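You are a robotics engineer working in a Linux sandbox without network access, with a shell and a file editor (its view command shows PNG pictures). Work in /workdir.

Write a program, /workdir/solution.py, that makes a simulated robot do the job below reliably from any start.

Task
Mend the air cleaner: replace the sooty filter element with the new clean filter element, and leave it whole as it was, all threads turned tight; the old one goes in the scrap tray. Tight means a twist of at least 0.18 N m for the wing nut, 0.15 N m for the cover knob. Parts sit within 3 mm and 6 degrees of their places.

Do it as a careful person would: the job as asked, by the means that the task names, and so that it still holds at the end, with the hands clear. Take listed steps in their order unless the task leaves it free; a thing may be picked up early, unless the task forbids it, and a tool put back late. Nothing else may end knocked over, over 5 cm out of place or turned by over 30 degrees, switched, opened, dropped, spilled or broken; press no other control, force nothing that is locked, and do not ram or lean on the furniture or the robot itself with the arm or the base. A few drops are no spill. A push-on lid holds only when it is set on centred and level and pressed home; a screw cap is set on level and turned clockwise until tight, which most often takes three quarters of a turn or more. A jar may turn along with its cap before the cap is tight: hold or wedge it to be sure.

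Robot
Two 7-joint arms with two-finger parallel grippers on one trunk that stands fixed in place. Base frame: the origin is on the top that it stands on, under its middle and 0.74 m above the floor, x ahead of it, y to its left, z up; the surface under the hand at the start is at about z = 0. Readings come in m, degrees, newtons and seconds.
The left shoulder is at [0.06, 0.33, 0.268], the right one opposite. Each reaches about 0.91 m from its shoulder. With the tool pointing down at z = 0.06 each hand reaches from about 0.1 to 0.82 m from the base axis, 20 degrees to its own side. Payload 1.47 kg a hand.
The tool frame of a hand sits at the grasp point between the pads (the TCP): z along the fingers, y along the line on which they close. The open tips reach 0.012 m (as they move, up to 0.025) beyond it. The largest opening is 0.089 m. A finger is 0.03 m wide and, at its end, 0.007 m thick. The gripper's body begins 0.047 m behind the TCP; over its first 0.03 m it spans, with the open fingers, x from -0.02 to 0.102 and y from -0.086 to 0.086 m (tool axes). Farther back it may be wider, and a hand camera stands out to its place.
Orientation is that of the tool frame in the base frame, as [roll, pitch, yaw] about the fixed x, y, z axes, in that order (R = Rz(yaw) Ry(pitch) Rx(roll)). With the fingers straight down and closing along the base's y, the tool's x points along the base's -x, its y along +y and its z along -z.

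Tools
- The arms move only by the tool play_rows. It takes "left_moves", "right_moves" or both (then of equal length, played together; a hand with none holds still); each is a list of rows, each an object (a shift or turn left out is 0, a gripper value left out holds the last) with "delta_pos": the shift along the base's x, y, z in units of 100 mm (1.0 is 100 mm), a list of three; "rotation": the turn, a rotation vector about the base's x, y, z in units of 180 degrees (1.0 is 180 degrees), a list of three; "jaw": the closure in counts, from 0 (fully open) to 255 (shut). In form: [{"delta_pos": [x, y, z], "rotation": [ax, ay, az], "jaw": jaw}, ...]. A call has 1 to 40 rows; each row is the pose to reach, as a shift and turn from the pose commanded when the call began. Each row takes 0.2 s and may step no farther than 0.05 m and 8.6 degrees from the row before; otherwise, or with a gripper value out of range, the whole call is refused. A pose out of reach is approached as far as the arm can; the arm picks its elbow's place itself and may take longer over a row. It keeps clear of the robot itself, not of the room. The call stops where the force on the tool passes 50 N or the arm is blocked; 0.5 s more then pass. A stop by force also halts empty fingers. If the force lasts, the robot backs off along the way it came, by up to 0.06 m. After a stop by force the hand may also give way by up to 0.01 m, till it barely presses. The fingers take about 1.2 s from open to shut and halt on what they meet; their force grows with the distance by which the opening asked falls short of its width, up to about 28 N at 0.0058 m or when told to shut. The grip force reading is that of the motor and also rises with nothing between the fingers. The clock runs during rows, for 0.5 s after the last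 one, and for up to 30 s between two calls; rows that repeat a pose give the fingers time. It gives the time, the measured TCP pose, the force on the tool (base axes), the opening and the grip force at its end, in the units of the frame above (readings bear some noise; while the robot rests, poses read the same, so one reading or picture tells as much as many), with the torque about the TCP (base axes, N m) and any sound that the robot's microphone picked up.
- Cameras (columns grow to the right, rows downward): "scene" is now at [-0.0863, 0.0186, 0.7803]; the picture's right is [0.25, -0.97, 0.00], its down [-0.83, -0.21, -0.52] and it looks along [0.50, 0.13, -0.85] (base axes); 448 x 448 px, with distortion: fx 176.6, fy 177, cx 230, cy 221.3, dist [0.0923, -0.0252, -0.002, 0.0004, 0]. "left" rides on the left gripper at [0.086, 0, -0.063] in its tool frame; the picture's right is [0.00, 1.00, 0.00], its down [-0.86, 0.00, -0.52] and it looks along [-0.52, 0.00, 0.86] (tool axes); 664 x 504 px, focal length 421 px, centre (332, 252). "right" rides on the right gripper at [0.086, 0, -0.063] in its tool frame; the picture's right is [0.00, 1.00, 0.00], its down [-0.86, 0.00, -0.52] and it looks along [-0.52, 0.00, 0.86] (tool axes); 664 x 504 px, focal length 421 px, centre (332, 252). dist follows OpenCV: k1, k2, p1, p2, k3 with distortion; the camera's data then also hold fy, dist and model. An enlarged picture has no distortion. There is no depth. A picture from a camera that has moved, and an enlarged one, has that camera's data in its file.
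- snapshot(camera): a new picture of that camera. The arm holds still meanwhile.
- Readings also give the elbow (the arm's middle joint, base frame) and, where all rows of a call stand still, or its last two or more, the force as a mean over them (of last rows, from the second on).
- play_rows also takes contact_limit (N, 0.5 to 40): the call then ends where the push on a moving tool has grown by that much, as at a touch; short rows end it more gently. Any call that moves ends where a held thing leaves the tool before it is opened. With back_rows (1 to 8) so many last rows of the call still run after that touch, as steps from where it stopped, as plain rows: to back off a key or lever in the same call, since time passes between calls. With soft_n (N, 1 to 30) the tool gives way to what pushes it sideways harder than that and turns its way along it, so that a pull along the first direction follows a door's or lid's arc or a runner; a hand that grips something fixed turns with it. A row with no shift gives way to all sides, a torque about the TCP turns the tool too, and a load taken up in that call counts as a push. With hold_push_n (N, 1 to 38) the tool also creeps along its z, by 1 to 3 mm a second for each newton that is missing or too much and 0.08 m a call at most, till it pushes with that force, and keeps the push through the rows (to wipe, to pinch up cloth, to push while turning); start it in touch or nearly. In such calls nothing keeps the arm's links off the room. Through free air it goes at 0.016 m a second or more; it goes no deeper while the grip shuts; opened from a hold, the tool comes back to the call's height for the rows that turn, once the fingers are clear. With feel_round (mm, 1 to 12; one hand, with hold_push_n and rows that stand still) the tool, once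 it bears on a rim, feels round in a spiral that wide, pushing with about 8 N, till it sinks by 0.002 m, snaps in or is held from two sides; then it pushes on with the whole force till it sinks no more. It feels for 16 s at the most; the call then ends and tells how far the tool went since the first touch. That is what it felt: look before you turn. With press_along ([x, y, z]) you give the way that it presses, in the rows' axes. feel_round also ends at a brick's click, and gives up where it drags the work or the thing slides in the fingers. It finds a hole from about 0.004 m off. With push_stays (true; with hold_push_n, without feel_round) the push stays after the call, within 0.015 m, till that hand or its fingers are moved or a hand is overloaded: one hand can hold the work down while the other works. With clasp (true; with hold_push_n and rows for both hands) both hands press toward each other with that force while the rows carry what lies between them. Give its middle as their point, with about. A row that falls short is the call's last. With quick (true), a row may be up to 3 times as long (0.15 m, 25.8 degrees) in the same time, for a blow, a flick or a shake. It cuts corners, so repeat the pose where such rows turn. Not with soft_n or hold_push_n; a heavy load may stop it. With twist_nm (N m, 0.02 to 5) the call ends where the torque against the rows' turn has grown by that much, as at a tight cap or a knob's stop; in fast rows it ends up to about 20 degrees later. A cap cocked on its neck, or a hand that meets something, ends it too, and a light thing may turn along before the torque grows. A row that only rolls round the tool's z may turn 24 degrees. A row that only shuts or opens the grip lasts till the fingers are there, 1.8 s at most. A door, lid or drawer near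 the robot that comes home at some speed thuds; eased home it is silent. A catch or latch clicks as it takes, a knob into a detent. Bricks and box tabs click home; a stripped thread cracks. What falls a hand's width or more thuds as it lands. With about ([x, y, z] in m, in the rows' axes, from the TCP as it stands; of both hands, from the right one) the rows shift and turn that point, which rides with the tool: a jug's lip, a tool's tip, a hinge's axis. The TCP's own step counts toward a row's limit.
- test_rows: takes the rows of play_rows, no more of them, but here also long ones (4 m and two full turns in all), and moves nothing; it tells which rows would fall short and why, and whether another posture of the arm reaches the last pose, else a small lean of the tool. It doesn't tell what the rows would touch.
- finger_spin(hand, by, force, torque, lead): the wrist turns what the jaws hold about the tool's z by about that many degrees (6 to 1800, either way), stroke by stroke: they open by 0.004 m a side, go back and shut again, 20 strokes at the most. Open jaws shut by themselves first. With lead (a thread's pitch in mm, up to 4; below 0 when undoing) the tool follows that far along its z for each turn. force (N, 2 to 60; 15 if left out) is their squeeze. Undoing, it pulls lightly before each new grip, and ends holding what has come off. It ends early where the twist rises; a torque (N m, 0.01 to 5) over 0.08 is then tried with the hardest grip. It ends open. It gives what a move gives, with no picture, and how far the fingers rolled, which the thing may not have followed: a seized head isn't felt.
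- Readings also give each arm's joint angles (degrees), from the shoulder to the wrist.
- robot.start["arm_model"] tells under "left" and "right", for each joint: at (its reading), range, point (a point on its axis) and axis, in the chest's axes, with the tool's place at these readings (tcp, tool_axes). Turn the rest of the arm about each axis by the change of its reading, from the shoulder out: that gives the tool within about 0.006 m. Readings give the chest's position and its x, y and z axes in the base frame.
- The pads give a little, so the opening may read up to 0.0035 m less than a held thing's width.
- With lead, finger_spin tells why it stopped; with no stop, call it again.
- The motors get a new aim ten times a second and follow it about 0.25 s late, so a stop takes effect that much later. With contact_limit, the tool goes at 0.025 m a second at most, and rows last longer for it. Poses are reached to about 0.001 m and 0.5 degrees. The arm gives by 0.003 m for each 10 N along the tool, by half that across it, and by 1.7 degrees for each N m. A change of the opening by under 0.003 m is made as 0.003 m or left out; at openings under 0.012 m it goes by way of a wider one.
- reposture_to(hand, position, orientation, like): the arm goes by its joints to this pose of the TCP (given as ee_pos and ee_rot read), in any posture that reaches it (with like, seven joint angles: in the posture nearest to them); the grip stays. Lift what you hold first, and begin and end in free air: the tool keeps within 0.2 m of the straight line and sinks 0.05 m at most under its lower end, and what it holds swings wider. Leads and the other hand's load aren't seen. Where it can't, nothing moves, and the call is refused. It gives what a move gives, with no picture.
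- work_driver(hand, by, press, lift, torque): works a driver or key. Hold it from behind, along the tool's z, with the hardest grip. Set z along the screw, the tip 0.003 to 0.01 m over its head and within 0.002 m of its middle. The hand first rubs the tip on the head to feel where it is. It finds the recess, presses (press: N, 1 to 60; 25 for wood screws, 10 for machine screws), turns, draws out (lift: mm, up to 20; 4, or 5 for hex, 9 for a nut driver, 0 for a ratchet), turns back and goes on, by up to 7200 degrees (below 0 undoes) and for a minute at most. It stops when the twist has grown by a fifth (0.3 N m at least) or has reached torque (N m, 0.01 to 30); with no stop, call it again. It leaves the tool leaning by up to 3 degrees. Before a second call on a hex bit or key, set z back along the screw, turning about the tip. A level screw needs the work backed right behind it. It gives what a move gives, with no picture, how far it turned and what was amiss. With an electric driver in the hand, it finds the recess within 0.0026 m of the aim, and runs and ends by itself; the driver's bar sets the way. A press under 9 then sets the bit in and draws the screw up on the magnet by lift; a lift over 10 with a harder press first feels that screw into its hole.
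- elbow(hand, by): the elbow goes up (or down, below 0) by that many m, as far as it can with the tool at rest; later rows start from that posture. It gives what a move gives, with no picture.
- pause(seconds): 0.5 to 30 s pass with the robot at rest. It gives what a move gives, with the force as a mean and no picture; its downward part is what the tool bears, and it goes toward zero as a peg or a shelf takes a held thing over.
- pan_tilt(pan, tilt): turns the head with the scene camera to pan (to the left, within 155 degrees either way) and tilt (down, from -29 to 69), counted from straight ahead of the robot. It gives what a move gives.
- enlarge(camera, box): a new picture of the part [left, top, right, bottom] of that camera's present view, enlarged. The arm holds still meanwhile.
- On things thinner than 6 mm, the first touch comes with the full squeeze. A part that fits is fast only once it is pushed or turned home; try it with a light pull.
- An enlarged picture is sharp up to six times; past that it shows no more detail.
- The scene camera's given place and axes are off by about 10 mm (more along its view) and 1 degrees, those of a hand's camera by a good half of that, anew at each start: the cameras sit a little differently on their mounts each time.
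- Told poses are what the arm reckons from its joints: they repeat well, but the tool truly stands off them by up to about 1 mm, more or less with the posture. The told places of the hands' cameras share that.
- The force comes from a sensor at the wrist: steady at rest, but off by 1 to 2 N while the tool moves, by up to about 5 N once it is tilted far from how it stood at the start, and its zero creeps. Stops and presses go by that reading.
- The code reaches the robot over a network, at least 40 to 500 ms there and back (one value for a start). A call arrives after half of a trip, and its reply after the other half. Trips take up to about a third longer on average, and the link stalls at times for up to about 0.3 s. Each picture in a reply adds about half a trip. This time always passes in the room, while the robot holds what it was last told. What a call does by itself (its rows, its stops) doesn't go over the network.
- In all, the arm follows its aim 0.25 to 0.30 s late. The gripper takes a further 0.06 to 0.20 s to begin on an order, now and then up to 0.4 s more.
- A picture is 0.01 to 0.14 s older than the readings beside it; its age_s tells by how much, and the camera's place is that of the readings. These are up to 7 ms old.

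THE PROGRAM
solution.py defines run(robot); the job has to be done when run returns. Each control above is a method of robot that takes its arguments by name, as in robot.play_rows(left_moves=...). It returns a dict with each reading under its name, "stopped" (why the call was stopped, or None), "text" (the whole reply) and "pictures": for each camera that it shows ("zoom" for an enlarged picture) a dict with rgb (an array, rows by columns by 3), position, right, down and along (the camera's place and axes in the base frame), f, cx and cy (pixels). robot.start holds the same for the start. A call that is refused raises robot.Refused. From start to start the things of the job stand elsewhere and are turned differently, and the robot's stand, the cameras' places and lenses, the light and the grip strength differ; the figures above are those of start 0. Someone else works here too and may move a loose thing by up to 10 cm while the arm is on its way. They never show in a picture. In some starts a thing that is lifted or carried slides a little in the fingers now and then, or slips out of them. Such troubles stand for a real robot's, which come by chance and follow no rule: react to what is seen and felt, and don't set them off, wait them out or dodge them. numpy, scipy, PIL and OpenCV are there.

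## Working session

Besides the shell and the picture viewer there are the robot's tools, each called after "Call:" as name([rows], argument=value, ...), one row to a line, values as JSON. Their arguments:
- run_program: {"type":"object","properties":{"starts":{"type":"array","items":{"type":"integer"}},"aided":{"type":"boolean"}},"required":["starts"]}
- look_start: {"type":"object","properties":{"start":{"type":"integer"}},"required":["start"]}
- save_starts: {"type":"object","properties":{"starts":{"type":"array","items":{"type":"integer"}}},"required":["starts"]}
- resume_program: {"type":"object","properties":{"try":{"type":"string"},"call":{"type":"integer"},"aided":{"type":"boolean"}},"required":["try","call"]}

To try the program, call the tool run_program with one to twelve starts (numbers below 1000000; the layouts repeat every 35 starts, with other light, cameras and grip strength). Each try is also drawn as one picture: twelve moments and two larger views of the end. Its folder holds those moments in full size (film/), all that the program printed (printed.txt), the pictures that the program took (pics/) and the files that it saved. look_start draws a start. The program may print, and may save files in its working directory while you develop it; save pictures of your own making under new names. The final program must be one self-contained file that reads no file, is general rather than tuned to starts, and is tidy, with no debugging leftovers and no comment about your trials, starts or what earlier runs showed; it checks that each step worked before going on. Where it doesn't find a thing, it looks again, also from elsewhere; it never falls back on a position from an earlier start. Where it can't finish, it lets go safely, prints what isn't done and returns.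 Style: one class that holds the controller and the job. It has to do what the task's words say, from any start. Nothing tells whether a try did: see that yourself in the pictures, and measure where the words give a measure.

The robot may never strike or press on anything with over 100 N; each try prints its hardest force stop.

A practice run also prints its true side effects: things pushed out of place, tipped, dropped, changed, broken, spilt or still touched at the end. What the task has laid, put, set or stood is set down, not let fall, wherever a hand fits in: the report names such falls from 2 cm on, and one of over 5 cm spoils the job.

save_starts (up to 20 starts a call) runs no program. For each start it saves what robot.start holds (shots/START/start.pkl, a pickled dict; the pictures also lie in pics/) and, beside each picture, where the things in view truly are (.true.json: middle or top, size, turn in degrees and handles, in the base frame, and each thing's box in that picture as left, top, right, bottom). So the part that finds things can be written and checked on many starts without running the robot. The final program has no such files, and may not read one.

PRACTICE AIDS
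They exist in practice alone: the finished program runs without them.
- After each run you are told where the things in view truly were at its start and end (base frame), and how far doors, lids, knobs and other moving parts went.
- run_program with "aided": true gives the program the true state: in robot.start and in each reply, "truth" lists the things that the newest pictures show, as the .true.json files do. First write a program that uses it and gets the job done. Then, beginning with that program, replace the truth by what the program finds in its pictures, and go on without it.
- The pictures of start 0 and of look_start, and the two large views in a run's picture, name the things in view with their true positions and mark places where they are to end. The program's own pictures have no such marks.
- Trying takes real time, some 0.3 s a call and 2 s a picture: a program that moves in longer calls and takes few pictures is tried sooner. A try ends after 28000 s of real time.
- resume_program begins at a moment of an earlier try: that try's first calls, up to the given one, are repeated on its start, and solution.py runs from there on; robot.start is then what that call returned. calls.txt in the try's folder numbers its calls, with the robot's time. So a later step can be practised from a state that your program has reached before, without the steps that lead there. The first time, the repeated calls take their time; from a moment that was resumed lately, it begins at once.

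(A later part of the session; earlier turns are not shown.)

View /workdir/pics/s.png

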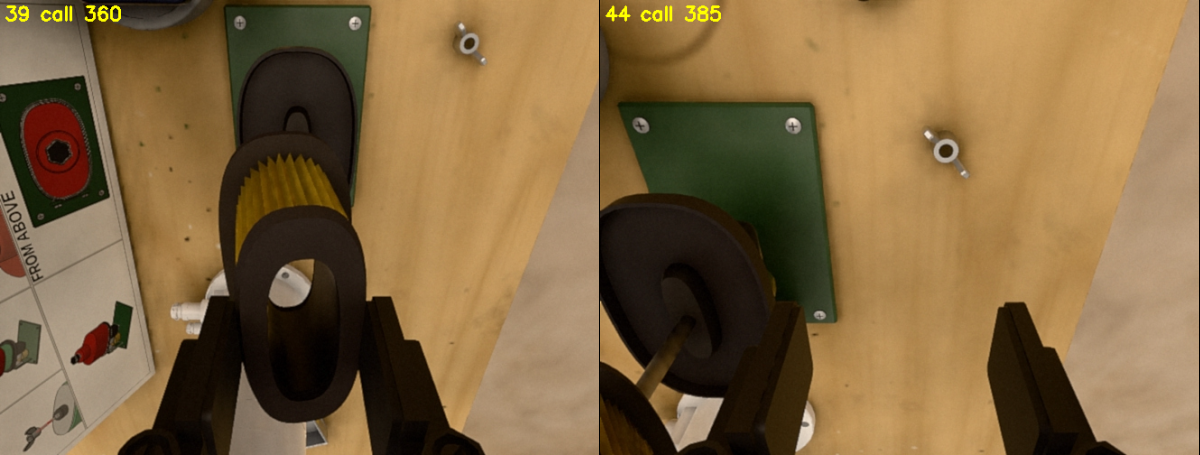

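```bash
cd /workdir; ls; wc -l src/*.py; cat src/00_head.py src/05_parts.py src/10_init.py
```

```text
dev
mont.py
pics
runs
shots
solution.py
src
src_v1
src_v2
src_v3
src_v4
src_v5
src_v6
start0
tab.py
    57 src/00_head.py
   154 src/05_parts.py
    31 src/10_init.py
   479 src/20_motion.py
   175 src/30_vision.py
   165 src/35_edges.py
   215 src/40_survey.py
   264 src/50_fallen.py
   204 src/60_taking.py
   115 src/65_placing.py
   140 src/70_fitting.py
   100 src/80_job.py
     8 src/90_run.py
  2107 total
"""Mend the air cleaner: take it apart, swap the filter element and build it up again.

Lengths are in metres and angles in degrees, joint angles in radians. A "station" is a pose of a
hand: x, y, z, yaw, lean (about the line on which the jaws close) and roll; with neither lean nor
roll it points straight down.
"""
import contextlib
import itertools
import re
from collections import Counter, namedtuple

import cv2
import numpy as np
from scipy.optimize import least_squares
from scipy.spatial.transform import Rotation

SIDE = {"left": 1, "right": -1}
OPEN = 0.0888
SAFE_Z = 0.37
AMPLE = 0.025
SCANT = 0.002
FLIP = np.diag([1.0, -1.0, -1.0, 1.0])
# A way to take a part: the tool's pose in the part's frame, the part's breadth there, the opening
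# of the jaws, and how much it is disliked.
Grip = namedtuple("Grip", "pose span opening price")

# The right arm with its forearm folded down, as rows of balls: link, first and last centre as
# seen from the shoulder, radius, count. The left arm is its mirror image.
ARM_BALLS = (
    (0, (0, 0, -0.19), (0, 0, -0.11), 0.063, 3),
    (0, (0, 0, -0.235), (0, 0, -0.235), 0.075, 1),
    (0, (-0.065, 0, -0.235), (-0.065, 0, -0.235), 0.04, 1),
    (1, (0, 0, -0.07), (0, -0.01, 0), 0.064, 3),
    (2, (0, 0.08, -0.005), (0, 0.08, 0.095), 0.061, 3),
    (2, (0, 0.035, 0.12), (0, 0, 0.16), 0.052, 2),
    (3, (0, 0, 0.22), (0.0525, 0, 0.293), 0.054, 3),
    (4, (0.0525, -0.07, 0.293), (0.125, -0.065, 0.205), 0.05, 3),
    (4, (0.13, -0.02, 0.19), (0.13, 0, 0.14), 0.048, 2),
    (5, (0.13, 0, 0.09), (0.13, -0.06, 0.015), 0.04, 3),
    (5, (0.13, -0.055, -0.0495), (0.13, -0.055, -0.0495), 0.044, 1),
    (6, (0.13, 0.005, -0.0495), (0.206, 0, -0.04), 0.046, 3),
    (6, (0.206, 0, -0.085), (0.206, 0, -0.125), 0.043, 2),
)
# The gripper's body and camera in the tool frame: centre and radius.
HAND_BALLS = (
    (0, 0.025, -0.075, 0.032), (0, -0.025, -0.075, 0.032), (0, 0.02, -0.12, 0.039),
    (0, -0.02, -0.12, 0.039), (0.094, 0, -0.08, 0.021), (0.06, 0, -0.11, 0.015),
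    (-0.038, 0, -0.1, 0.025),
)
# The camera mast as rounded boxes: centre, half sizes, rounding, lean about y.
MAST = (
    ((0, 0, 0.03), (0, 0, 0.03), 0.053, 0), ((-0.027, 0, 0.092), (0.09, 0.021, 0.003), 0.008, 0),
    ((-0.088, 0, 0.395), (0, 0, 0.31), 0.024, -14.7), ((-0.15, 0, 0.81), (0, 0, 0.02), 0.1, 0),
)
# The joint angles that are preferred, and the price per radian of straying from each.
WORKING = np.radians([0, -10, 0, 115, 0, 70, 0]), np.array([0, 0, 0.5, 0, 0.5, 0, 0.25])
RESTING = np.radians([-135, 14, 100, 85, 0, 100, 0]), np.array([6, 12, 0, 0, 0, 0, 0.25])

# What the things look like, each in a frame under its middle with x along its length.
#   size:    length, breadth and height
#   boxes:   rounded boxes that the arms keep clear of, where the size alone is too coarse
#   solids:  bodies lofted through level oval rings (height, half length, half breadth,
#            squareness); some have a hole, six lobes, ragged edges or a pose of their own
#   colours: ovals on which a colour is expected: colour, height, half length, half breadth,
#            squareness and optionally a shift along y
#   score:   how well the colours have to match
#   period:  the turn after which it looks the same
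# and how the loose ones are handled.
#   seat:    height of its foot on the cleaner
#   grip:    height of the grasp point over its foot
#   span:    its breadth between the jaws, which open to "opening" for it
#   soft:    whether the jaws have to stop short so as not to crush it
#   yaws:    the turns of the hand, against the part's own, with which it can be taken
#   slack:   how far off its middle it may be taken
#   play:    how far it can turn between the shut jaws
#   lies:    the rolls, besides upright and upside down, in which it can come to rest
#   twist:   the torque, in N m, to which its thread is tightened
ELEMENT = {
    "size": (0.1, 0.052, 0.048),
    "solids": ({"rings": ((0, 0.0497, 0.0262, 2.7), (0.004, 0.0497, 0.0262, 2.7))},
               {"rings": ((0.004, 0.042, 0.018, 2.7), (0.044, 0.042, 0.018, 2.7)), "ragged": True},
               {"rings": ((0.0439, 0.0437, 0.0202, 2.7), (0.0486, 0.0424, 0.0187, 2.7)),
                "hole": (0.0299, 0.0109, 2.7)}),
    "colours": (("dark", 0.047, 0.04, 0.016, 2.7), ("dark", 0.004, 0.045, 0.021, 2.7),
                ("around", 0.0, 0.06, 0.036, 2.7), ("around", 0.047, 0.054, 0.03, 2.7)),
    "score": 0.44, "period": 180, "lies": (99,),
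    "seat": 0.078, "grip": 0.056, "span": 0.04, "opening": 0.058, "yaws": (0, 180), "slack": 0.031}
WING = ((-0.0018, 0.0078, 0.0046, 3), (0.0018, 0.0078, 0.0046, 3))
PARTS = {
    "cleaner": {
        "size": (0.17, 0.11, 0.187),
        "boxes": (((0, 0, 0.003), (0.085, 0.055, 0.003), 0.0, 0),
                  ((0, 0, 0.04), (0.05, 0.025, 0.033), 0.015, 0),
                  ((0, 0, 0.12), (0, 0, 0.052), 0.006, 0)),
        "solids": ({"rings": ((0.0055, 0.0847, 0.0548, 60),)},
                   *({"rings": ((0.0092, 0.0042, 0.0042, 2),), "at": (x, y)}
                     for x in (0.0727, -0.0727) for y in (0.0428, -0.0428)),
                   {"rings": ((0.0764, 0.0639, 0.04, 2.7),)},
                   {"rings": ((0.0846, 0.0639, 0.04, 2.7),), "hole": (0.062, 0.0381, 2.7)},
                   {"rings": ((0.078, 0.0289, 0.0104, 2.7), (0.0847, 0.0265, 0.0082, 2.7))}),
        "colours": (("red", 0.09, 0.052, 0.028, 2.7), ("red", 0.125, 0.052, 0.028, 2.7),
                    ("red", 0.16, 0.022, 0.022, 2), ("base", 0.005, 0.077, 0.048, 9),
                    ("around", 0.0, 0.098, 0.068, 9)),
        "score": 0.3, "period": 180},
    "leaflet": {
        "size": (0.42, 0.193, 0.265),
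        "boxes": (((0, -0.025, 0.132), (0.21, 0.001, 0.15), 0.015, -28),
                  ((0, 0, 0), (0.21, 0.097, 0.003), 0.005, 0),
                  ((0, 0.02, 0.07), (0.13, 0.05, 0.07), 0.005, 0)),
        "solids": ({"rings": ((0, 0.21, 0.15, 60),), "at": (0, -0.025, 0.1325, 0, 0, 62)},),
        "colours": (("paper", 0.002, 0.195, 0.085, 9), ("paper", 0.09, 0.195, 0.001, 9, -0.048),
                    ("paper", 0.18, 0.195, 0.001, 9, 0.0), ("paper", 0.25, 0.195, 0.001, 9, 0.038),
                    ("around", 0.0, 0.235, 0.12, 9)),
        "score": 0.42, "period": 360},
    "next bench": {"size": (0.6, 0.2, 0.27)},
    "tray": {
        "size": (0.16, 0.12, 0.026),
        "boxes": (*(((x, 0, 0.013), (0.001, 0.06, 0.013), 0.0, 0) for x in (0.079, -0.079)),
                  *(((0, y, 0.013), (0.08, 0.001, 0.013), 0.0, 0) for y in (0.059, -0.059))),
        "solids": ({"rings": ((0.002, 0.08, 0.06, 60), (0.026, 0.08, 0.06, 60))},),
        "colours": (("pale", 0.004, 0.06, 0.04, 9), ("pale", 0.02, 0.068, 0.048, 9),
                    ("pale", 0.01, 0.03, 0.02, 2), ("around", 0.0, 0.093, 0.073, 9),
                    ("around", 0.026, 0.093, 0.073, 9)),
        "score": 0.55, "period": 180},
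    "new element": ELEMENT,
    "old element": ELEMENT,
    "sleeve": {
        "size": (0.104, 0.056, 0.041),
        "solids": ({"rings": ((0, 0.052, 0.028, 2.7),), "hole": (0.0463, 0.0224, 2.7)},
                   {"rings": ((0, 0.052, 0.028, 2.7), (0.041, 0.052, 0.028, 2.7)),
                    "hole": (0.0463, 0.0224, 2.7), "ragged": True},
                   {"rings": ((0.041, 0.052, 0.028, 2.7),), "hole": (0.0446, 0.0207, 2.7)}),
        "colours": (("green", 0.04, 0.048, 0.024, 2.7), ("green", 0.01, 0.048, 0.024, 2.7),
                    ("around", 0.0, 0.064, 0.04, 2.7), ("around", 0.04, 0.062, 0.038, 2.7)),
        "score": 0.45, "period": 180, "lies": (90,), "soft": True,
        "seat": 0.082, "grip": 0.049, "span": 0.056, "opening": 0.075, "yaws": (0, 180)},
    "plate": {
        "size": (0.1, 0.052, 0.013),
        "solids": ({"rings": ((0, 0.05, 0.026, 2.7),)},
                   {"rings": ((-0.0002, 0.004, 0.004, 2),)},
                   {"rings": ((0.0037, 0.05, 0.026, 2.7),)},
                   {"rings": ((0.0037, 0.012, 0.012, 2), (0.013, 0.012, 0.012, 2))}),
        "colours": (("pale", 0.004, 0.044, 0.021, 2.7), ("dark", 0.01, 0.008, 0.008, 2),
                    ("around", 0.0, 0.06, 0.036, 2.7)),
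        "score": 0.45, "period": 180, "lies": (), "play": 20,
        "seat": 0.126, "grip": 0.0305, "span": 0.024, "opening": 0.04, "yaws": range(0, 360, 45)},
    "nut": {
        "size": (0.04, 0.017, 0.02),
        "solids": ({"rings": ((0, 0.0083, 0.0083, 2), (0.0122, 0.007, 0.007, 2)),
                    "hole": (0.0042, 0.0042, 2)},
                   {"rings": WING, "at": (0.0132, 0, 0.0118, 0, -50, 90)},
                   {"rings": WING, "at": (-0.0132, 0, 0.0118, 180, -50, 90)}),
        "colours": (("steel", 0.012, 0.0056, 0.0056, 2), ("steel", 0.014, 0.016, 0.0005, 2),
                    ("around", 0.0, 0.028, 0.02, 2)),
        "score": 0.4, "period": 180, "lies": (96,), "twist": 0.27, "play": 25,
        "seat": 0.139, "grip": 0.028, "span": 0.016, "opening": 0.05, "yaws": (0, 180)},
    "cover": {
        "size": (0.12, 0.072, 0.089),
        "boxes": (((0, 0, 0.03), (0.042, 0.018, 0.015), 0.02, 0),
                  ((0, 0, 0.06), (0.012, 0.012, 0.016), 0.015, 0)),
        "solids": ({"rings": ((0, 0.0596, 0.0357, 2.7), (0.0532, 0.0596, 0.0357, 2.7),
                              (0.0663, 0.0271, 0.0271, 2), (0.086, 0.0262, 0.0262, 2),
                              (0.089, 0.0246, 0.0246, 2))},),
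        "colours": (("red", 0.012, 0.052, 0.028, 2.7), ("red", 0.047, 0.052, 0.028, 2.7),
                    ("red", 0.082, 0.022, 0.022, 2), ("around", 0.0, 0.072, 0.048, 2.7)),
        "score": 0.45, "period": 180, "lies": (90,), "play": 20,
        "seat": 0.078, "grip": 0.092, "span": 0.053, "opening": 0.075, "yaws": range(0, 360, 45)},
    "knob": {
        "size": (0.034, 0.031, 0.02),
        "solids": ({"rings": ((0, 0.008, 0.008, 2),), "hole": (0.003, 0.003, 2)},
                   {"rings": ((0.001, 0.008, 0.008, 2), (0.0077, 0.008, 0.008, 2)), "ragged": True},
                   {"rings": ((0.0077, 0.016, 0.016, 2), (0.0179, 0.016, 0.016, 2),
                              (0.0201, 0.0141, 0.0141, 2)), "lobes": 0.065},),
        "colours": (("dark", 0.018, 0.012, 0.012, 2), ("dark", 0.01, 0.012, 0.012, 2),
                    ("around", 0.014, 0.025, 0.025, 2)),
        "score": 0.45, "period": 60, "lies": (49, 90), "twist": 0.24,
        "seat": 0.167, "grip": 0.0275, "span": 0.0305, "opening": 0.046, "yaws": range(0, 360, 60)},
}
# Stations of the left hand for resting, standing by and surveying; the right hand's mirror them.
RESTS = ((0.34, 0.64, 0.46, 25), (0.34, 0.64, 0.46, 60))
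STANDBY = ((0.38, 0.4, 0.46, 10), (0.45, 0.25, 0.46, -10), (0.3, 0.55, 0.46, 40),
           (0.2, 0.02, 0.44, -60), (0.18, 0.62, 0.44, 60))
OUTLOOKS = (((0.52, 0.14, 0.48, 10), (0.17, 0.0, 0.48, 90)),
            ((0.25, 0.14, 0.48, 0), (0.05, 0.62, 0.46, 90)),
            ((0.4, 0.3, 0.48, 90), (0.35, 0.2, 0.48, -90)))
UPRIGHT = (0,)
LEANS = (0, 20, -20, 40, -40, 60, -60)
STEEPEST = 62
TOPPLED = 12
ALOFT = 0.05
# The lines along which the jaws may close on a fallen part: yaw and roll in the part's frame.
JAW_LINES = (*((yaw, 0) for yaw in range(0, 180, 30)), (0, 90))
UP = np.array([0, 0, 1, 0, 0, 0])
HALF_TURN = np.array([0, 0, 0, 180, 0, 0])
PADS = 0.018
RETREAT = 0.06
DETOUR = 7
# Ways to bring the old element down on the tray's floor: x, y, yaw and tilt.
IN_TRAY = (*((0, 0, yaw, tilt) for yaw in (0, 25, -25, 50, -50) for tilt in (0, 12, -12)),
           *((x, y, 0, 0) for x in (0.018, -0.018) for y in (0.016, -0.016)))
TRAY_FLOOR = 0.004
WORK_AREA = (-0.5, -0.8, 0.8, 0.8)
CELL = 0.01
CLEAR_Z = 0.212
LEAD = 0.0008
AS_FOUND = ("old element", "sleeve", "plate", "nut", "cover", "knob")
AS_LEFT = ("new element", *AS_FOUND[1:])
SURE = 0.4
# How far the cleaner may be off before and after a camera has been calibrated.
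COARSE = (0.025, 0.025, 0.014, 16, 1.5, 1.5)
FINE = (0.004, 0.004, 0.003, 1, 0.6, 0.6)


class AirCleanerJob:
    """Controller for both arms, and the job that it does with them."""

    class Slipped(Exception):
        """A load has left the jaws."""

    def __init__(self, robot):
        self.robot = robot
        self.state = dict(robot.start)
        self.random = np.random.default_rng(0)
        self.aim = {hand: self.tool(hand) for hand in SIDE}
        self.arms = {}                      # kinematic model of each arm
        self.lenses = {}                    # where each camera is told to sit on its hand
        self.mounts = {}                    # how it truly sits, as seen from there
        self.sightings = {}                 # what each camera has seen of the cleaner
        self.wood = {}                      # the table's colour in each camera
        self.shapes = {}                    # edges and solids of the parts
        self.bare = None                    # map of the bare table
        self.brink = None                   # map of how easily a dropped part would leave it
        self.things = {}                    # poses of what stands on the table
        self.stack = {name: self.frame(z=PARTS[name]["seat"]) for name in AS_FOUND}
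        self.loads = dict.fromkeys(SIDE)    # what each hand holds: name and pose in the tool frame
        self.spans = dict.fromkeys(SIDE)    # how broad that is between the jaws
        self.grasps = {}                    # the turn of the hand with which a part came off
        self.rests = {}                     # the posture in which each arm last rested
        self.undone = ["old element", *AS_LEFT]
        for hand in SIDE:
            self.build_arm(hand)
```

```bash
cd /workdir; cat src/20_motion.py
```

```text
    # ------------------------------------------------------------------ geometry

    @staticmethod
    def wrap(angle, period=360.0):
        return (angle + period / 2) % period - period / 2

    @staticmethod
    def frame(x=0.0, y=0.0, z=0.0, yaw=0.0, pitch=0.0, roll=0.0):
        pose = np.eye(4)
        pose[:3, :3] = Rotation.from_euler("xyz", [roll, pitch, yaw], degrees=True).as_matrix()
        pose[:3, 3] = x, y, z
        return pose

    @staticmethod
    def numbers_of(pose):
        """The x, y, z, yaw, pitch and roll of a pose."""
        return np.append(pose[:3, 3], Rotation.from_matrix(pose[:3, :3]).as_euler("ZYX", degrees=True))

    @staticmethod
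    def apply(pose, points):
        return np.asarray(points) @ pose[:3, :3].T + pose[:3, 3]

    @staticmethod
    def yaw_of(pose):
        return float(np.degrees(np.arctan2(pose[1, 0], pose[0, 0])))

    def tool_frame(self, station):
        return self.frame(*station) @ FLIP

    def station_at(self, tool):
        return self.numbers_of(tool @ FLIP)

    @staticmethod
    def plumb(x, y, z, yaw):
        """The station of a hand that points straight down."""
        return np.array([x, y, z, yaw, 0, 0])

    @staticmethod
    def tilt_of(pose):
        return float(np.degrees(np.arccos(np.clip(pose[2, 2], -1, 1))))

    @staticmethod
    def tip_reach(width):
        """How far the finger tips reach beyond the grasp point at this opening."""
        return float(np.interp(width, [0.015, 0.03, 0.045, 0.06, 0.075, OPEN],
                               [0.0255, 0.0251, 0.0239, 0.0213, 0.0173, 0.0124]))

    # ------------------------------------------------------------------ model of the arms

    def build_arm(self, hand):
        model, start = self.robot.start["arm_model"][hand], self.robot.start
        chest = np.eye(4)
        chest[:3, :3], chest[:3, 3] = np.transpose(start["chest axes"]), start["chest position"]
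        axes = np.array(model["axis"]) @ chest[:3, :3].T
        axes /= np.linalg.norm(axes, axis=1)[:, None]
        cross = np.cross(np.eye(3), axes[:, None])
        arm = self.arms[hand] = {
            "at": np.radians(model["at"]), "range": np.radians(model["range"]), "axes": axes,
            "points": self.apply(chest, model["point"]), "cross": cross, "cross2": cross @ cross,
            "tcp": self.apply(chest, model["tcp"]),
            "tool": chest[:3, :3] @ np.transpose(model["tool_axes"])}
        arm["range"][[3, 5], 0] = np.radians([38, 0])
        turns, shifts = self.links(hand, np.radians([[0, 0, 0, 180, 0, 0, 0]]))
        balls = [(link, turns[0, link].T @ (arm["points"][1] + centre * [1, -SIDE[hand], 1]
                                            - shifts[0, link]), radius)
                 for link, first, last, radius, count in ARM_BALLS
                 for centre in np.linspace(first, last, count)]
        arm["link"], arm["centres"], arm["radii"] = (np.array(column) for column in zip(*balls))

    def links(self, hand, postures):
        """Turn and shift of every link, for a batch of postures."""
        arm = self.arms[hand]
        angles = (postures - arm["at"])[:, :, None, None]
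        own = np.eye(3) + np.sin(angles) * arm["cross"] + (1 - np.cos(angles)) * arm["cross2"]
        steps = arm["points"][:, :, None] - own @ arm["points"][:, :, None]
        turns, shifts = np.empty((len(postures), 8, 3, 3)), np.zeros((len(postures), 8, 3))
        turns[:, 0] = np.eye(3)
        for joint in range(7):
            shifts[:, joint + 1] = shifts[:, joint] + (turns[:, joint] @ steps[:, joint])[..., 0]
            turns[:, joint + 1] = turns[:, joint] @ own[:, joint]
        return turns, shifts

    def tools(self, hand, postures):
        """The tool's pose in each posture."""
        turns, shifts = self.links(hand, postures)
        poses = np.tile(np.eye(4), (len(postures), 1, 1))
        poses[:, :3, :3] = turns[:, 7] @ self.arms[hand]["tool"]
        poses[:, :3, 3] = turns[:, 7] @ self.arms[hand]["tcp"] + shifts[:, 7]
        return poses

    def step_towards(self, hand, postures, stations):
        """The smallest joint motion towards each station, which is the one that the arm takes."""
        arm = self.arms[hand]
        turns, shifts = self.links(hand, postures)
        tcp = turns[:, 7] @ arm["tcp"] + shifts[:, 7]
        axes = (turns[:, :7] @ arm["axes"][:, :, None])[..., 0]
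        points = (turns[:, :7] @ arm["points"][:, :, None])[..., 0] + shifts[:, :7]
        jacobian = np.concatenate([np.cross(axes, tcp[:, None] - points), axes], axis=2)
        wanted = Rotation.from_euler("ZYX", stations[:, 3:], degrees=True).as_matrix() * [1, -1, -1]
        twist = Rotation.from_matrix(wanted @ (turns[:, 7] @ arm["tool"]).transpose(0, 2, 1))
        error = np.concatenate([stations[:, :3] - tcp, twist.as_rotvec()], axis=1)
        gram = jacobian.transpose(0, 2, 1) @ jacobian + 1e-5 * np.eye(6)
        step = (jacobian @ np.linalg.solve(gram, error[:, :, None]))[..., 0]
        step /= np.maximum(1, np.abs(step).max(axis=1) / 0.7)[:, None]
        return postures + step, np.linalg.norm(error[:, :3], axis=1)

    def postures_at(self, hand, stations, count):
        """Random postures at each station, and the station that each is for."""
        index = np.repeat(np.arange(len(stations)), count)
        goals = stations[index]
        spread = np.radians([0, 40, 75, 25, 30, 25, 120])
        postures = WORKING[0] + spread * self.random.normal(size=(len(goals), 7))
        away = goals[:, :2] - self.arms[hand]["points"][1, :2]
        postures[:, 0] = np.arctan2(away[:, 1], away[:, 0]) * self.arms[hand]["axes"][0, 2]
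        postures[:, 0] -= postures[:, 2]
        for _ in range(14):
            postures, error = self.step_towards(hand, postures, goals)
        postures = self.wrap(postures - WORKING[0], 2 * np.pi) + WORKING[0]
        low, high = self.arms[hand]["range"].T
        good = (error < 5e-4) & np.all((postures > low) & (postures < high), axis=1)
        good &= np.abs(postures[:, 4]) < 1.8
        return postures[good], index[good]

    def hand_balls(self, width, load=None):
        """The hand at this opening, with what it holds, as balls in the tool frame."""
        reach, balls = self.tip_reach(width), list(HAND_BALLS)
        for side in (1, -1):
            balls += [(0, side * (0.044 + width / 3), -0.062, 0.017),
                      (0, side * (width / 2 + 0.007), reach - 0.042, 0.016),
                      (0.009, side * (width / 2 + 0.003), reach - 0.007, 0.007),
                      (-0.009, side * (width / 2 + 0.003), reach - 0.007, 0.007)]
        if load:
            name, pose = load
            length, breadth, height = PARTS[name]["size"]
            radius = min(breadth, height + 0.01) / 2
            spread = [np.linspace(radius - half, half - radius, 3 if half > 1.5 * radius else 1)
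                      for half in (length / 2, breadth / 2)]
            balls += [(*self.apply(pose, (x, y, min(radius, height / 2))), 0.9 * radius)
                      for x, y in itertools.product(*spread)]
        return np.array(balls)

    def balls(self, hand, postures, tool_balls):
        arm = self.arms[hand]
        turns, shifts = self.links(hand, postures)
        link = np.concatenate([arm["link"], np.full(len(tool_balls), 7)])
        local = np.concatenate([arm["centres"], tool_balls[:, :3] @ arm["tool"].T + arm["tcp"]])
        centres = np.concatenate([local[link == k] @ turns[:, k].transpose(0, 2, 1)
                                  + shifts[:, k, None] for k in range(8)], axis=1)
        return centres, np.concatenate([arm["radii"], tool_balls[:, 3]]), link

    def balls_now(self, hand, posture=None):
        posture = self.posture(hand) if posture is None else posture
        centres, radii, link = self.balls(hand, posture[None], self.hand_balls(self.width(hand)))
        return centres[0], radii, link

    # ------------------------------------------------------------------ clearance

    def room(self, ignore=(), held=()):
        """The mast and all known things as rounded boxes: pose, half sizes, rounding."""
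        boxes = [(self.frame(*centre, pitch=lean), half, rounding)
                 for centre, half, rounding, lean in MAST]
        mounted = self.mounted() if "cleaner" in set(self.things) - set(ignore) else []
        for name, pose in (*self.things.items(), *mounted, *held):
            if name not in ignore:
                boxes += [(pose @ self.frame(*centre, roll=lean), half, rounding)
                          for centre, half, rounding, lean in self.boxes_of(name)]
        return boxes

    @staticmethod
    def boxes_of(name):
        if "boxes" in PARTS[name]:
            return PARTS[name]["boxes"]
        length, breadth, height = PARTS[name]["size"]
        return [((0, 0, height / 2), (length / 2, breadth / 2, height / 2), 0.0, 0)]

    @staticmethod
    def box_distance(points, box):
        pose, half, rounding = box
        local = (points - pose[:3, 3].astype(points.dtype)) @ pose[:3, :3].astype(points.dtype)
        outside = np.maximum(np.abs(local) - np.asarray(half, points.dtype), 0)
        return np.sqrt(np.einsum("...i,...i->...", outside, outside)) - rounding

    @staticmethod
    def ball_gaps(centres, radii, others, other_radii):
        squares = (np.einsum("...i,...i->...", centres, centres)[..., None]
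                   + np.einsum("...i,...i->...", others, others)[..., None, :]
                   - 2 * centres @ np.swapaxes(others, -1, -2))
        gaps = np.sqrt(np.maximum(squares, 0)) - (radii[:, None] + other_radii).astype(np.float32)
        return gaps.reshape(len(centres), -1).min(axis=1)

    def clearance(self, hand, postures, tool_balls, ignore=(), other_posture=None):
        """The least gap to the room and the robot in each posture; joint limits count as gaps."""
        centres, radii, link = self.balls(hand, postures, tool_balls)
        centres = centres.astype(np.float32)
        low, high = self.arms[hand]["range"].T
        gaps = np.minimum(postures - low, high - postures) * [0.1, 0.1, 0.1, 0.2, 0.1, 0.1, 0.1]
        gap = gaps.min(axis=1) - 0.002
        moving, far, near = link >= 2, link >= 5, link <= 3
        flat = np.ascontiguousarray(centres[:, moving])
        for box in self.room(ignore):
            gap = np.minimum(gap, (self.box_distance(flat, box) - radii[moving]).min(axis=1))
        body = np.arange(len(link)) < len(self.arms[hand]["link"]) + len(HAND_BALLS)
        lowest = centres[..., 2] - radii - np.interp(link, [4, 5, 7], [0.08, 0.05, 0.01])
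        gap = np.minimum(gap, lowest[:, moving & body].min(axis=1))
        gap = np.minimum(gap, self.ball_gaps(centres[:, far], radii[far],
                                             centres[:, near], radii[near]))
        others, other_radii, _ = self.balls_now(self.other(hand), other_posture)
        return np.minimum(gap, self.ball_gaps(flat, radii[moving], others.astype(np.float32),
                                              other_radii))

    @staticmethod
    def judge(gaps, leaving):
        """The least gap and the cost of each track. An arm may leave a place that is too narrow."""
        if leaving:
            fading = np.maximum(0, 1 - np.arange(len(gaps)) / 6)[:, None]
            gaps = gaps + fading * np.maximum(0, 3 * SCANT - gaps[0])
        crowding = np.maximum(0, 1 - gaps / AMPLE) ** 2
        return gaps.min(axis=0), 10 * (crowding.mean(axis=0) + crowding.max(axis=0))

    def rehearse(self, hand, postures, paths, tool_balls, ignore=(), other_posture=None,
                 leaving=False):
        """Follow a batch of paths in thought: the last postures, least gaps and costs."""
        track, jerk = [postures], [np.zeros(len(postures))]
        for begin, end in zip(paths.transpose(1, 0, 2), paths.transpose(1, 0, 2)[1:]):
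            count = int(np.ceil(np.abs((end - begin) / [0.035, 0.035, 0.04, 20, 9, 9]).max() - 1e-6))
            for share in np.arange(1, count + 1) / max(count, 1):
                for _ in range(2):
                    postures, error = self.step_towards(hand, postures,
                                                        begin + share * (end - begin))
                swing = np.abs(postures - track[-1])[:, :6].max(axis=1)
                jerk.append(np.maximum(swing / 0.55, error / 0.015))
                track.append(postures)
        gaps = self.clearance(hand, np.concatenate(track), tool_balls, ignore, other_posture)
        gaps = np.minimum(gaps.reshape(len(track), -1), 0.05 * (1 - np.array(jerk)))
        gaps, costs = self.judge(gaps, leaving)
        return postures, gaps, costs + self.exposure(hand, paths)

    def exposure(self, hand, paths):
        """The price of carrying a load on these paths where, if it slipped, it would be lost."""
        if not self.loads[hand]:
            return 0.0
        risks = self.at(self.brink, np.linspace(paths[:, :-1], paths[:, 1:], 8)).mean(axis=0)
        return 15 * np.sum(risks * (0.04 + np.linalg.norm(np.diff(paths[..., :3], axis=1), axis=2)), axis=1)

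    # ------------------------------------------------------------------ commands

    def call(self, control, **arguments):
        reply = getattr(self.robot, control)(**arguments)
        if "time" in reply:
            self.state.update(reply)
        if "left the tool" in (reply.get("stopped") or ""):
            self.check_load()
        return reply

    @staticmethod
    def other(hand):
        return "left" if hand == "right" else "right"

    def posture(self, hand):
        return np.radians(self.state[hand + "_joint angles"])

    def width(self, hand):
        return self.state[hand + "_width"]

    def force(self, hand):
        return np.array(self.state[hand + "_wrist_force"])

    def tool(self, hand):
        roll, pitch, yaw = self.state[hand + "_ee_rot"]
        return self.frame(*self.state[hand + "_ee_pos"], yaw, pitch, roll)

    def station(self, hand):
        """The station that the hand was last sent to."""
        return self.station_at(self.aim[hand])

    def rows(self, hand, steps):
        """A row for each step, which is a station or an opening of the jaws, and the last pose."""
        origin = pose = self.aim[hand]
        rows, last = [], np.zeros(3)
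        for step in steps:
            pose = pose if np.isscalar(step) else self.tool_frame(step)
            turn = Rotation.from_matrix(pose[:3, :3] @ origin[:3, :3].T).as_rotvec() / np.pi
            if np.linalg.norm(turn - last) > 1:
                turn *= 1 - 2 / np.linalg.norm(turn)
            last = turn
            rows.append({"delta_pos": (10 * (pose[:3, 3] - origin[:3, 3])).round(6).tolist(),
                         "rotation": turn.round(6).tolist()})
            if np.isscalar(step):
                rows[-1]["jaw"] = int(np.clip(round(255 * (1 - step / OPEN)), 0, 255))
        return {hand + "_moves": rows}, pose

    def play(self, hand, steps, **options):
        """Go through some steps; tell whether all of them were reached."""
        for first in range(0, len(steps), 40):
            rows, pose = self.rows(hand, steps[first:first + 40])
            reply = self.call("play_rows", **rows, **options)
            if reply["stopped"] or "out of reach" in reply["text"]:
                self.aim[hand] = self.tool(hand)
                return False
            self.aim[hand] = pose
        return True

    def first_fault(self, hand, path):
        """The first leg of a path that the robot says it can't follow, or None."""
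        legs = [self.line(begin, end, 0.3, 45) for begin, end in zip(path, path[1:])]
        rows, _ = self.rows(hand, [step for leg in legs for step in leg][:40])
        try:
            fault = re.search(r"fall short: row (\d+)", self.call("test_rows", **rows)["text"])
        except self.robot.Refused:
            return None
        return fault and int(np.searchsorted(np.cumsum([len(leg) for leg in legs]), int(fault[1])))

    @staticmethod
    def line(begin, end, step=0.04, turn=8.0):
        span = np.subtract(end, begin)
        angle = np.hypot(abs(span[3]) + abs(span[5]), span[4])
        count = int(np.ceil(max(np.linalg.norm(span[:3]) / step, angle / turn, 1)))
        return [begin + span * k / count for k in range(1, count + 1)]

    def move(self, hand, station, step=0.04, **options):
        """Go straight to a station, turning the short way round."""
        here, goal = self.station(hand), np.array(station, float)
        goal[3] = here[3] + self.wrap(goal[3] - here[3])
        return self.play(hand, self.line(here, goal, step), **options)

    def move_to_height(self, hand, z, **options):
        goal = self.station(hand)
        goal[2] = z
        return self.move(hand, goal, **options)

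    def set_jaws(self, hand, width):
        self.play(hand, [width])
        return self.width(hand)

    def reposture(self, hand, station, posture):
        x, y, z, yaw, lean, roll = map(float, station)
        try:
            reply = self.call("reposture_to", hand=hand, position=[x, y, z],
                              orientation=[self.wrap(roll + 180), lean, self.wrap(yaw)],
                              like=np.degrees(posture).tolist())
        except self.robot.Refused:
            return False
        self.aim[hand] = self.tool(hand) if reply["stopped"] else self.tool_frame(station)
        return not reply["stopped"]

    def swing(self, hand, station, posture, halvings=3):
        """Go to a station by the joints. A wide arc is halved, or the robot would take a detour."""
        sweep = np.linspace(self.posture(hand), posture, 9)
        tools = self.tools(hand, sweep)
        arc = tools[:, :3, 3]
        bulge = np.linalg.norm(arc - np.linspace(arc[0], arc[-1], 9), axis=1).max()
        if halvings and (bulge > 0.17 or arc[:, 2].min() < arc[[0, -1], 2].min() - 0.04):
            return (self.swing(hand, self.station_at(tools[4]), sweep[4], halvings - 1)
                    and self.swing(hand, station, posture, halvings - 1))
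        return self.reposture(hand, station, posture)

    # ------------------------------------------------------------------ planning

    def best_postures(self, hand, options, tool_balls, ignore=(), height=0.0, prices=0.0,
                      liking=WORKING, other_posture=None):
        """Postures from which the options can be done, best first: option, posture and cost."""
        tops = options[:, 0].copy()
        tops[:, 2] = np.maximum(tops[:, 2], height)
        postures, index = self.postures_at(hand, tops, max(24, 240 // len(options)))
        if not len(index):
            return []
        paths = np.concatenate([tops[:, None], options], axis=1)[index]
        _, gaps, costs = self.rehearse(hand, postures, paths, tool_balls, ignore, other_posture)
        costs += np.abs(postures - liking[0]) @ liking[1] + (np.zeros(len(options)) + prices)[index]
        return [(index[k], postures[k], costs[k]) for k in np.argsort(costs) if gaps[k] > SCANT]

    def best_route(self, hand, options, prices, tool_balls, ignore, detours):
        """The best way by rows to one of the options: cost, gap, option and path, whose fifth
        station is the option's first. Each is tried straight, and then come random detours."""
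        here = self.station(hand)
        tries = np.arange(4 * len(options) + detours)
        index, goals = tries % len(options), options[tries % len(options)]
        turns = self.wrap(goals[:, 0, 3] - here[3])
        turns -= np.copysign(360, turns) * (tries // len(options) % 2) * (np.abs(turns) > 60)
        goals[..., 3] += (here[3] + turns - goals[:, 0, 3])[:, None]
        paths = np.linspace(here, goals[:, 0], 3, axis=1)[:, [0, 0, 1, 2, 2]]
        paths[:, 1:4, 2] = paths[..., 2].max(axis=1, keepdims=True)
        paths[:, 1:4, 2] += 0.06 * (tries // len(options) // 2 % 2)[:, None]
        scale = self.random.uniform(size=(detours, 1, 1)) * [0.12, 0.12, 0.08, 50, 0, 0]
        paths[len(paths) - detours:, 1:4] += scale * self.random.normal(size=(detours, 3, 6))
        paths[:, 1:4, 2] = np.maximum(paths[:, 1:4, 2], paths[:, [0, 4], 2].min(axis=1)[:, None])
        postures = np.tile(self.posture(hand), (len(paths), 1))
        postures, gaps, costs = self.rehearse(hand, postures, paths, tool_balls, leaving=True)
        _, end_gaps, end_costs = self.rehearse(hand, postures, goals, tool_balls, ignore)
        legs = np.diff(paths, axis=1)
        costs += np.maximum(np.linalg.norm(legs[..., :3], axis=2) / 0.2,
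                            np.abs(legs[..., 3]) / 40).sum(axis=1) / 2
        costs += end_costs + prices[index] + 0.5 * np.abs(postures[:, [2, 4]]).sum(axis=1)
        gaps = np.minimum(gaps, end_gaps)
        best = np.argmin(costs + 1e3 * (gaps < SCANT))
        return costs[best], gaps[best], index[best], np.vstack([paths[best], goals[best, 1:]])

    def follow(self, hand, path):
        """Go along a route, coming to rest only at its first and last corner."""
        for legs in (path[:2], path[1:4], path[3:5]):
            steps = [step for begin, end in zip(legs, legs[1:]) for step in self.line(begin, end)]
            if np.ptp(legs, axis=0).max() > 1e-3 and not self.play(hand, steps):
                return False
        return True

    def go_by_rows(self, hand, options, tool_balls):
        _, gap, _, path = self.best_route(hand, options, np.zeros(len(options)), tool_balls, (), 100)
        return gap > SCANT and self.follow(hand, path)

    def change_posture(self, hand, choices, options, tool_balls, height):
        """Go by the joints, above everything on the table, to one of the chosen postures."""
        here = self.station(hand)
        if here[2] < height - 0.01:
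            tops = np.array([[self.plumb(here[0] + x, here[1] + y, height, here[3])]
                             for x, y in itertools.product((0, 0.09, -0.09), repeat=2)])
            if not self.go_by_rows(hand, tops, tool_balls):
                return False
        choices = choices[:80]
        start, goals = self.posture(hand), np.array([posture for _, posture, _ in choices])
        sweeps = np.linspace(start, goals, 25)
        gaps = self.clearance(hand, sweeps.reshape(-1, 7), tool_balls).reshape(sweeps.shape[:2])
        gaps, costs = self.judge(gaps, True)
        costs += [cost for _, _, cost in choices] + 0.5 * np.abs(goals - start).sum(axis=1)
        costs += 3 * (np.abs(goals[:, 1]) < 0.14)
        arcs = self.tools(hand, sweeps[::3].reshape(-1, 7))[:, :3, 3].reshape(-1, len(goals), 3)
        costs += self.exposure(hand, arcs.transpose(1, 0, 2))
        for k in [k for k in np.argsort(costs) if gaps[k] > SCANT][:4]:
            goal = options[choices[k][0], 0].copy()
            goal[2] = max(goal[2], height)
            if self.swing(hand, goal, goals[k]):
                return True
            if np.abs(self.posture(hand) - start).max() > 0.05:
                break
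        return False

    def approach(self, hand, options, width=None, ignore=(), prices=0.0):
        """Take the hand to the first station of one of the options, each a short path that it has
        to be able to follow from there. Returns the option's number, or None."""
        options = np.array(options, float)
        prices, load = np.zeros(len(options)) + prices, self.loads[hand]
        tool_balls = self.hand_balls(self.width(hand) if width is None else width, load)
        height = SAFE_Z + (max(0.0, load[1][2, 3] - 0.025) if load else 0.0)
        changes, blocked = 0, False
        for _ in range(7):
            for detours in (0, 300):
                cost, gap, k, path = self.best_route(hand, options, prices, tool_balls, ignore, detours)
                enough = 0.6 * AMPLE if np.ptp(path[:5, :3], axis=0).max() > 0.01 else 2 * SCANT
                poor = blocked or gap < enough or prices[k] > prices.min() + 6
                poor = poor or not detours and np.any(self.exposure(hand, path[None, :5]) > 4)
                if not poor:
                    break
            if changes < 3 and (gap < SCANT or blocked or poor and not changes):
                choices = self.best_postures(hand, options, tool_balls, ignore, height, prices)
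                if choices and (gap < SCANT or choices[0][2] + 7 * (not blocked) < cost):
                    changes, blocked = changes + 1, False
                    if not self.change_posture(hand, choices, options, tool_balls, height):
                        self.swing_to(hand, self.mirrored(hand, STANDBY))
                    continue
            if gap < SCANT:
                return None
            fault = self.first_fault(hand, path) if gap < AMPLE else None
            if fault is None and self.follow(hand, path):
                return k
            blocked = True
            prices[k] += 8 if fault is not None and fault > 3 else 2
        return None

    def swing_to(self, hand, stations, liking=WORKING):
        """Take a hand to one of some high stations, in a roomy posture."""
        options = np.array(stations, float)[:, None]
        tool_balls = self.hand_balls(self.width(hand), self.loads[hand])
        choices = self.best_postures(hand, options, tool_balls, liking=liking)
        if choices and self.change_posture(hand, choices, options, tool_balls, SAFE_Z):
            return True
        if not self.go_by_rows(hand, options, tool_balls):
            return False
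        if choices:
            self.change_posture(hand, choices, options, tool_balls, SAFE_Z)
        return True
```

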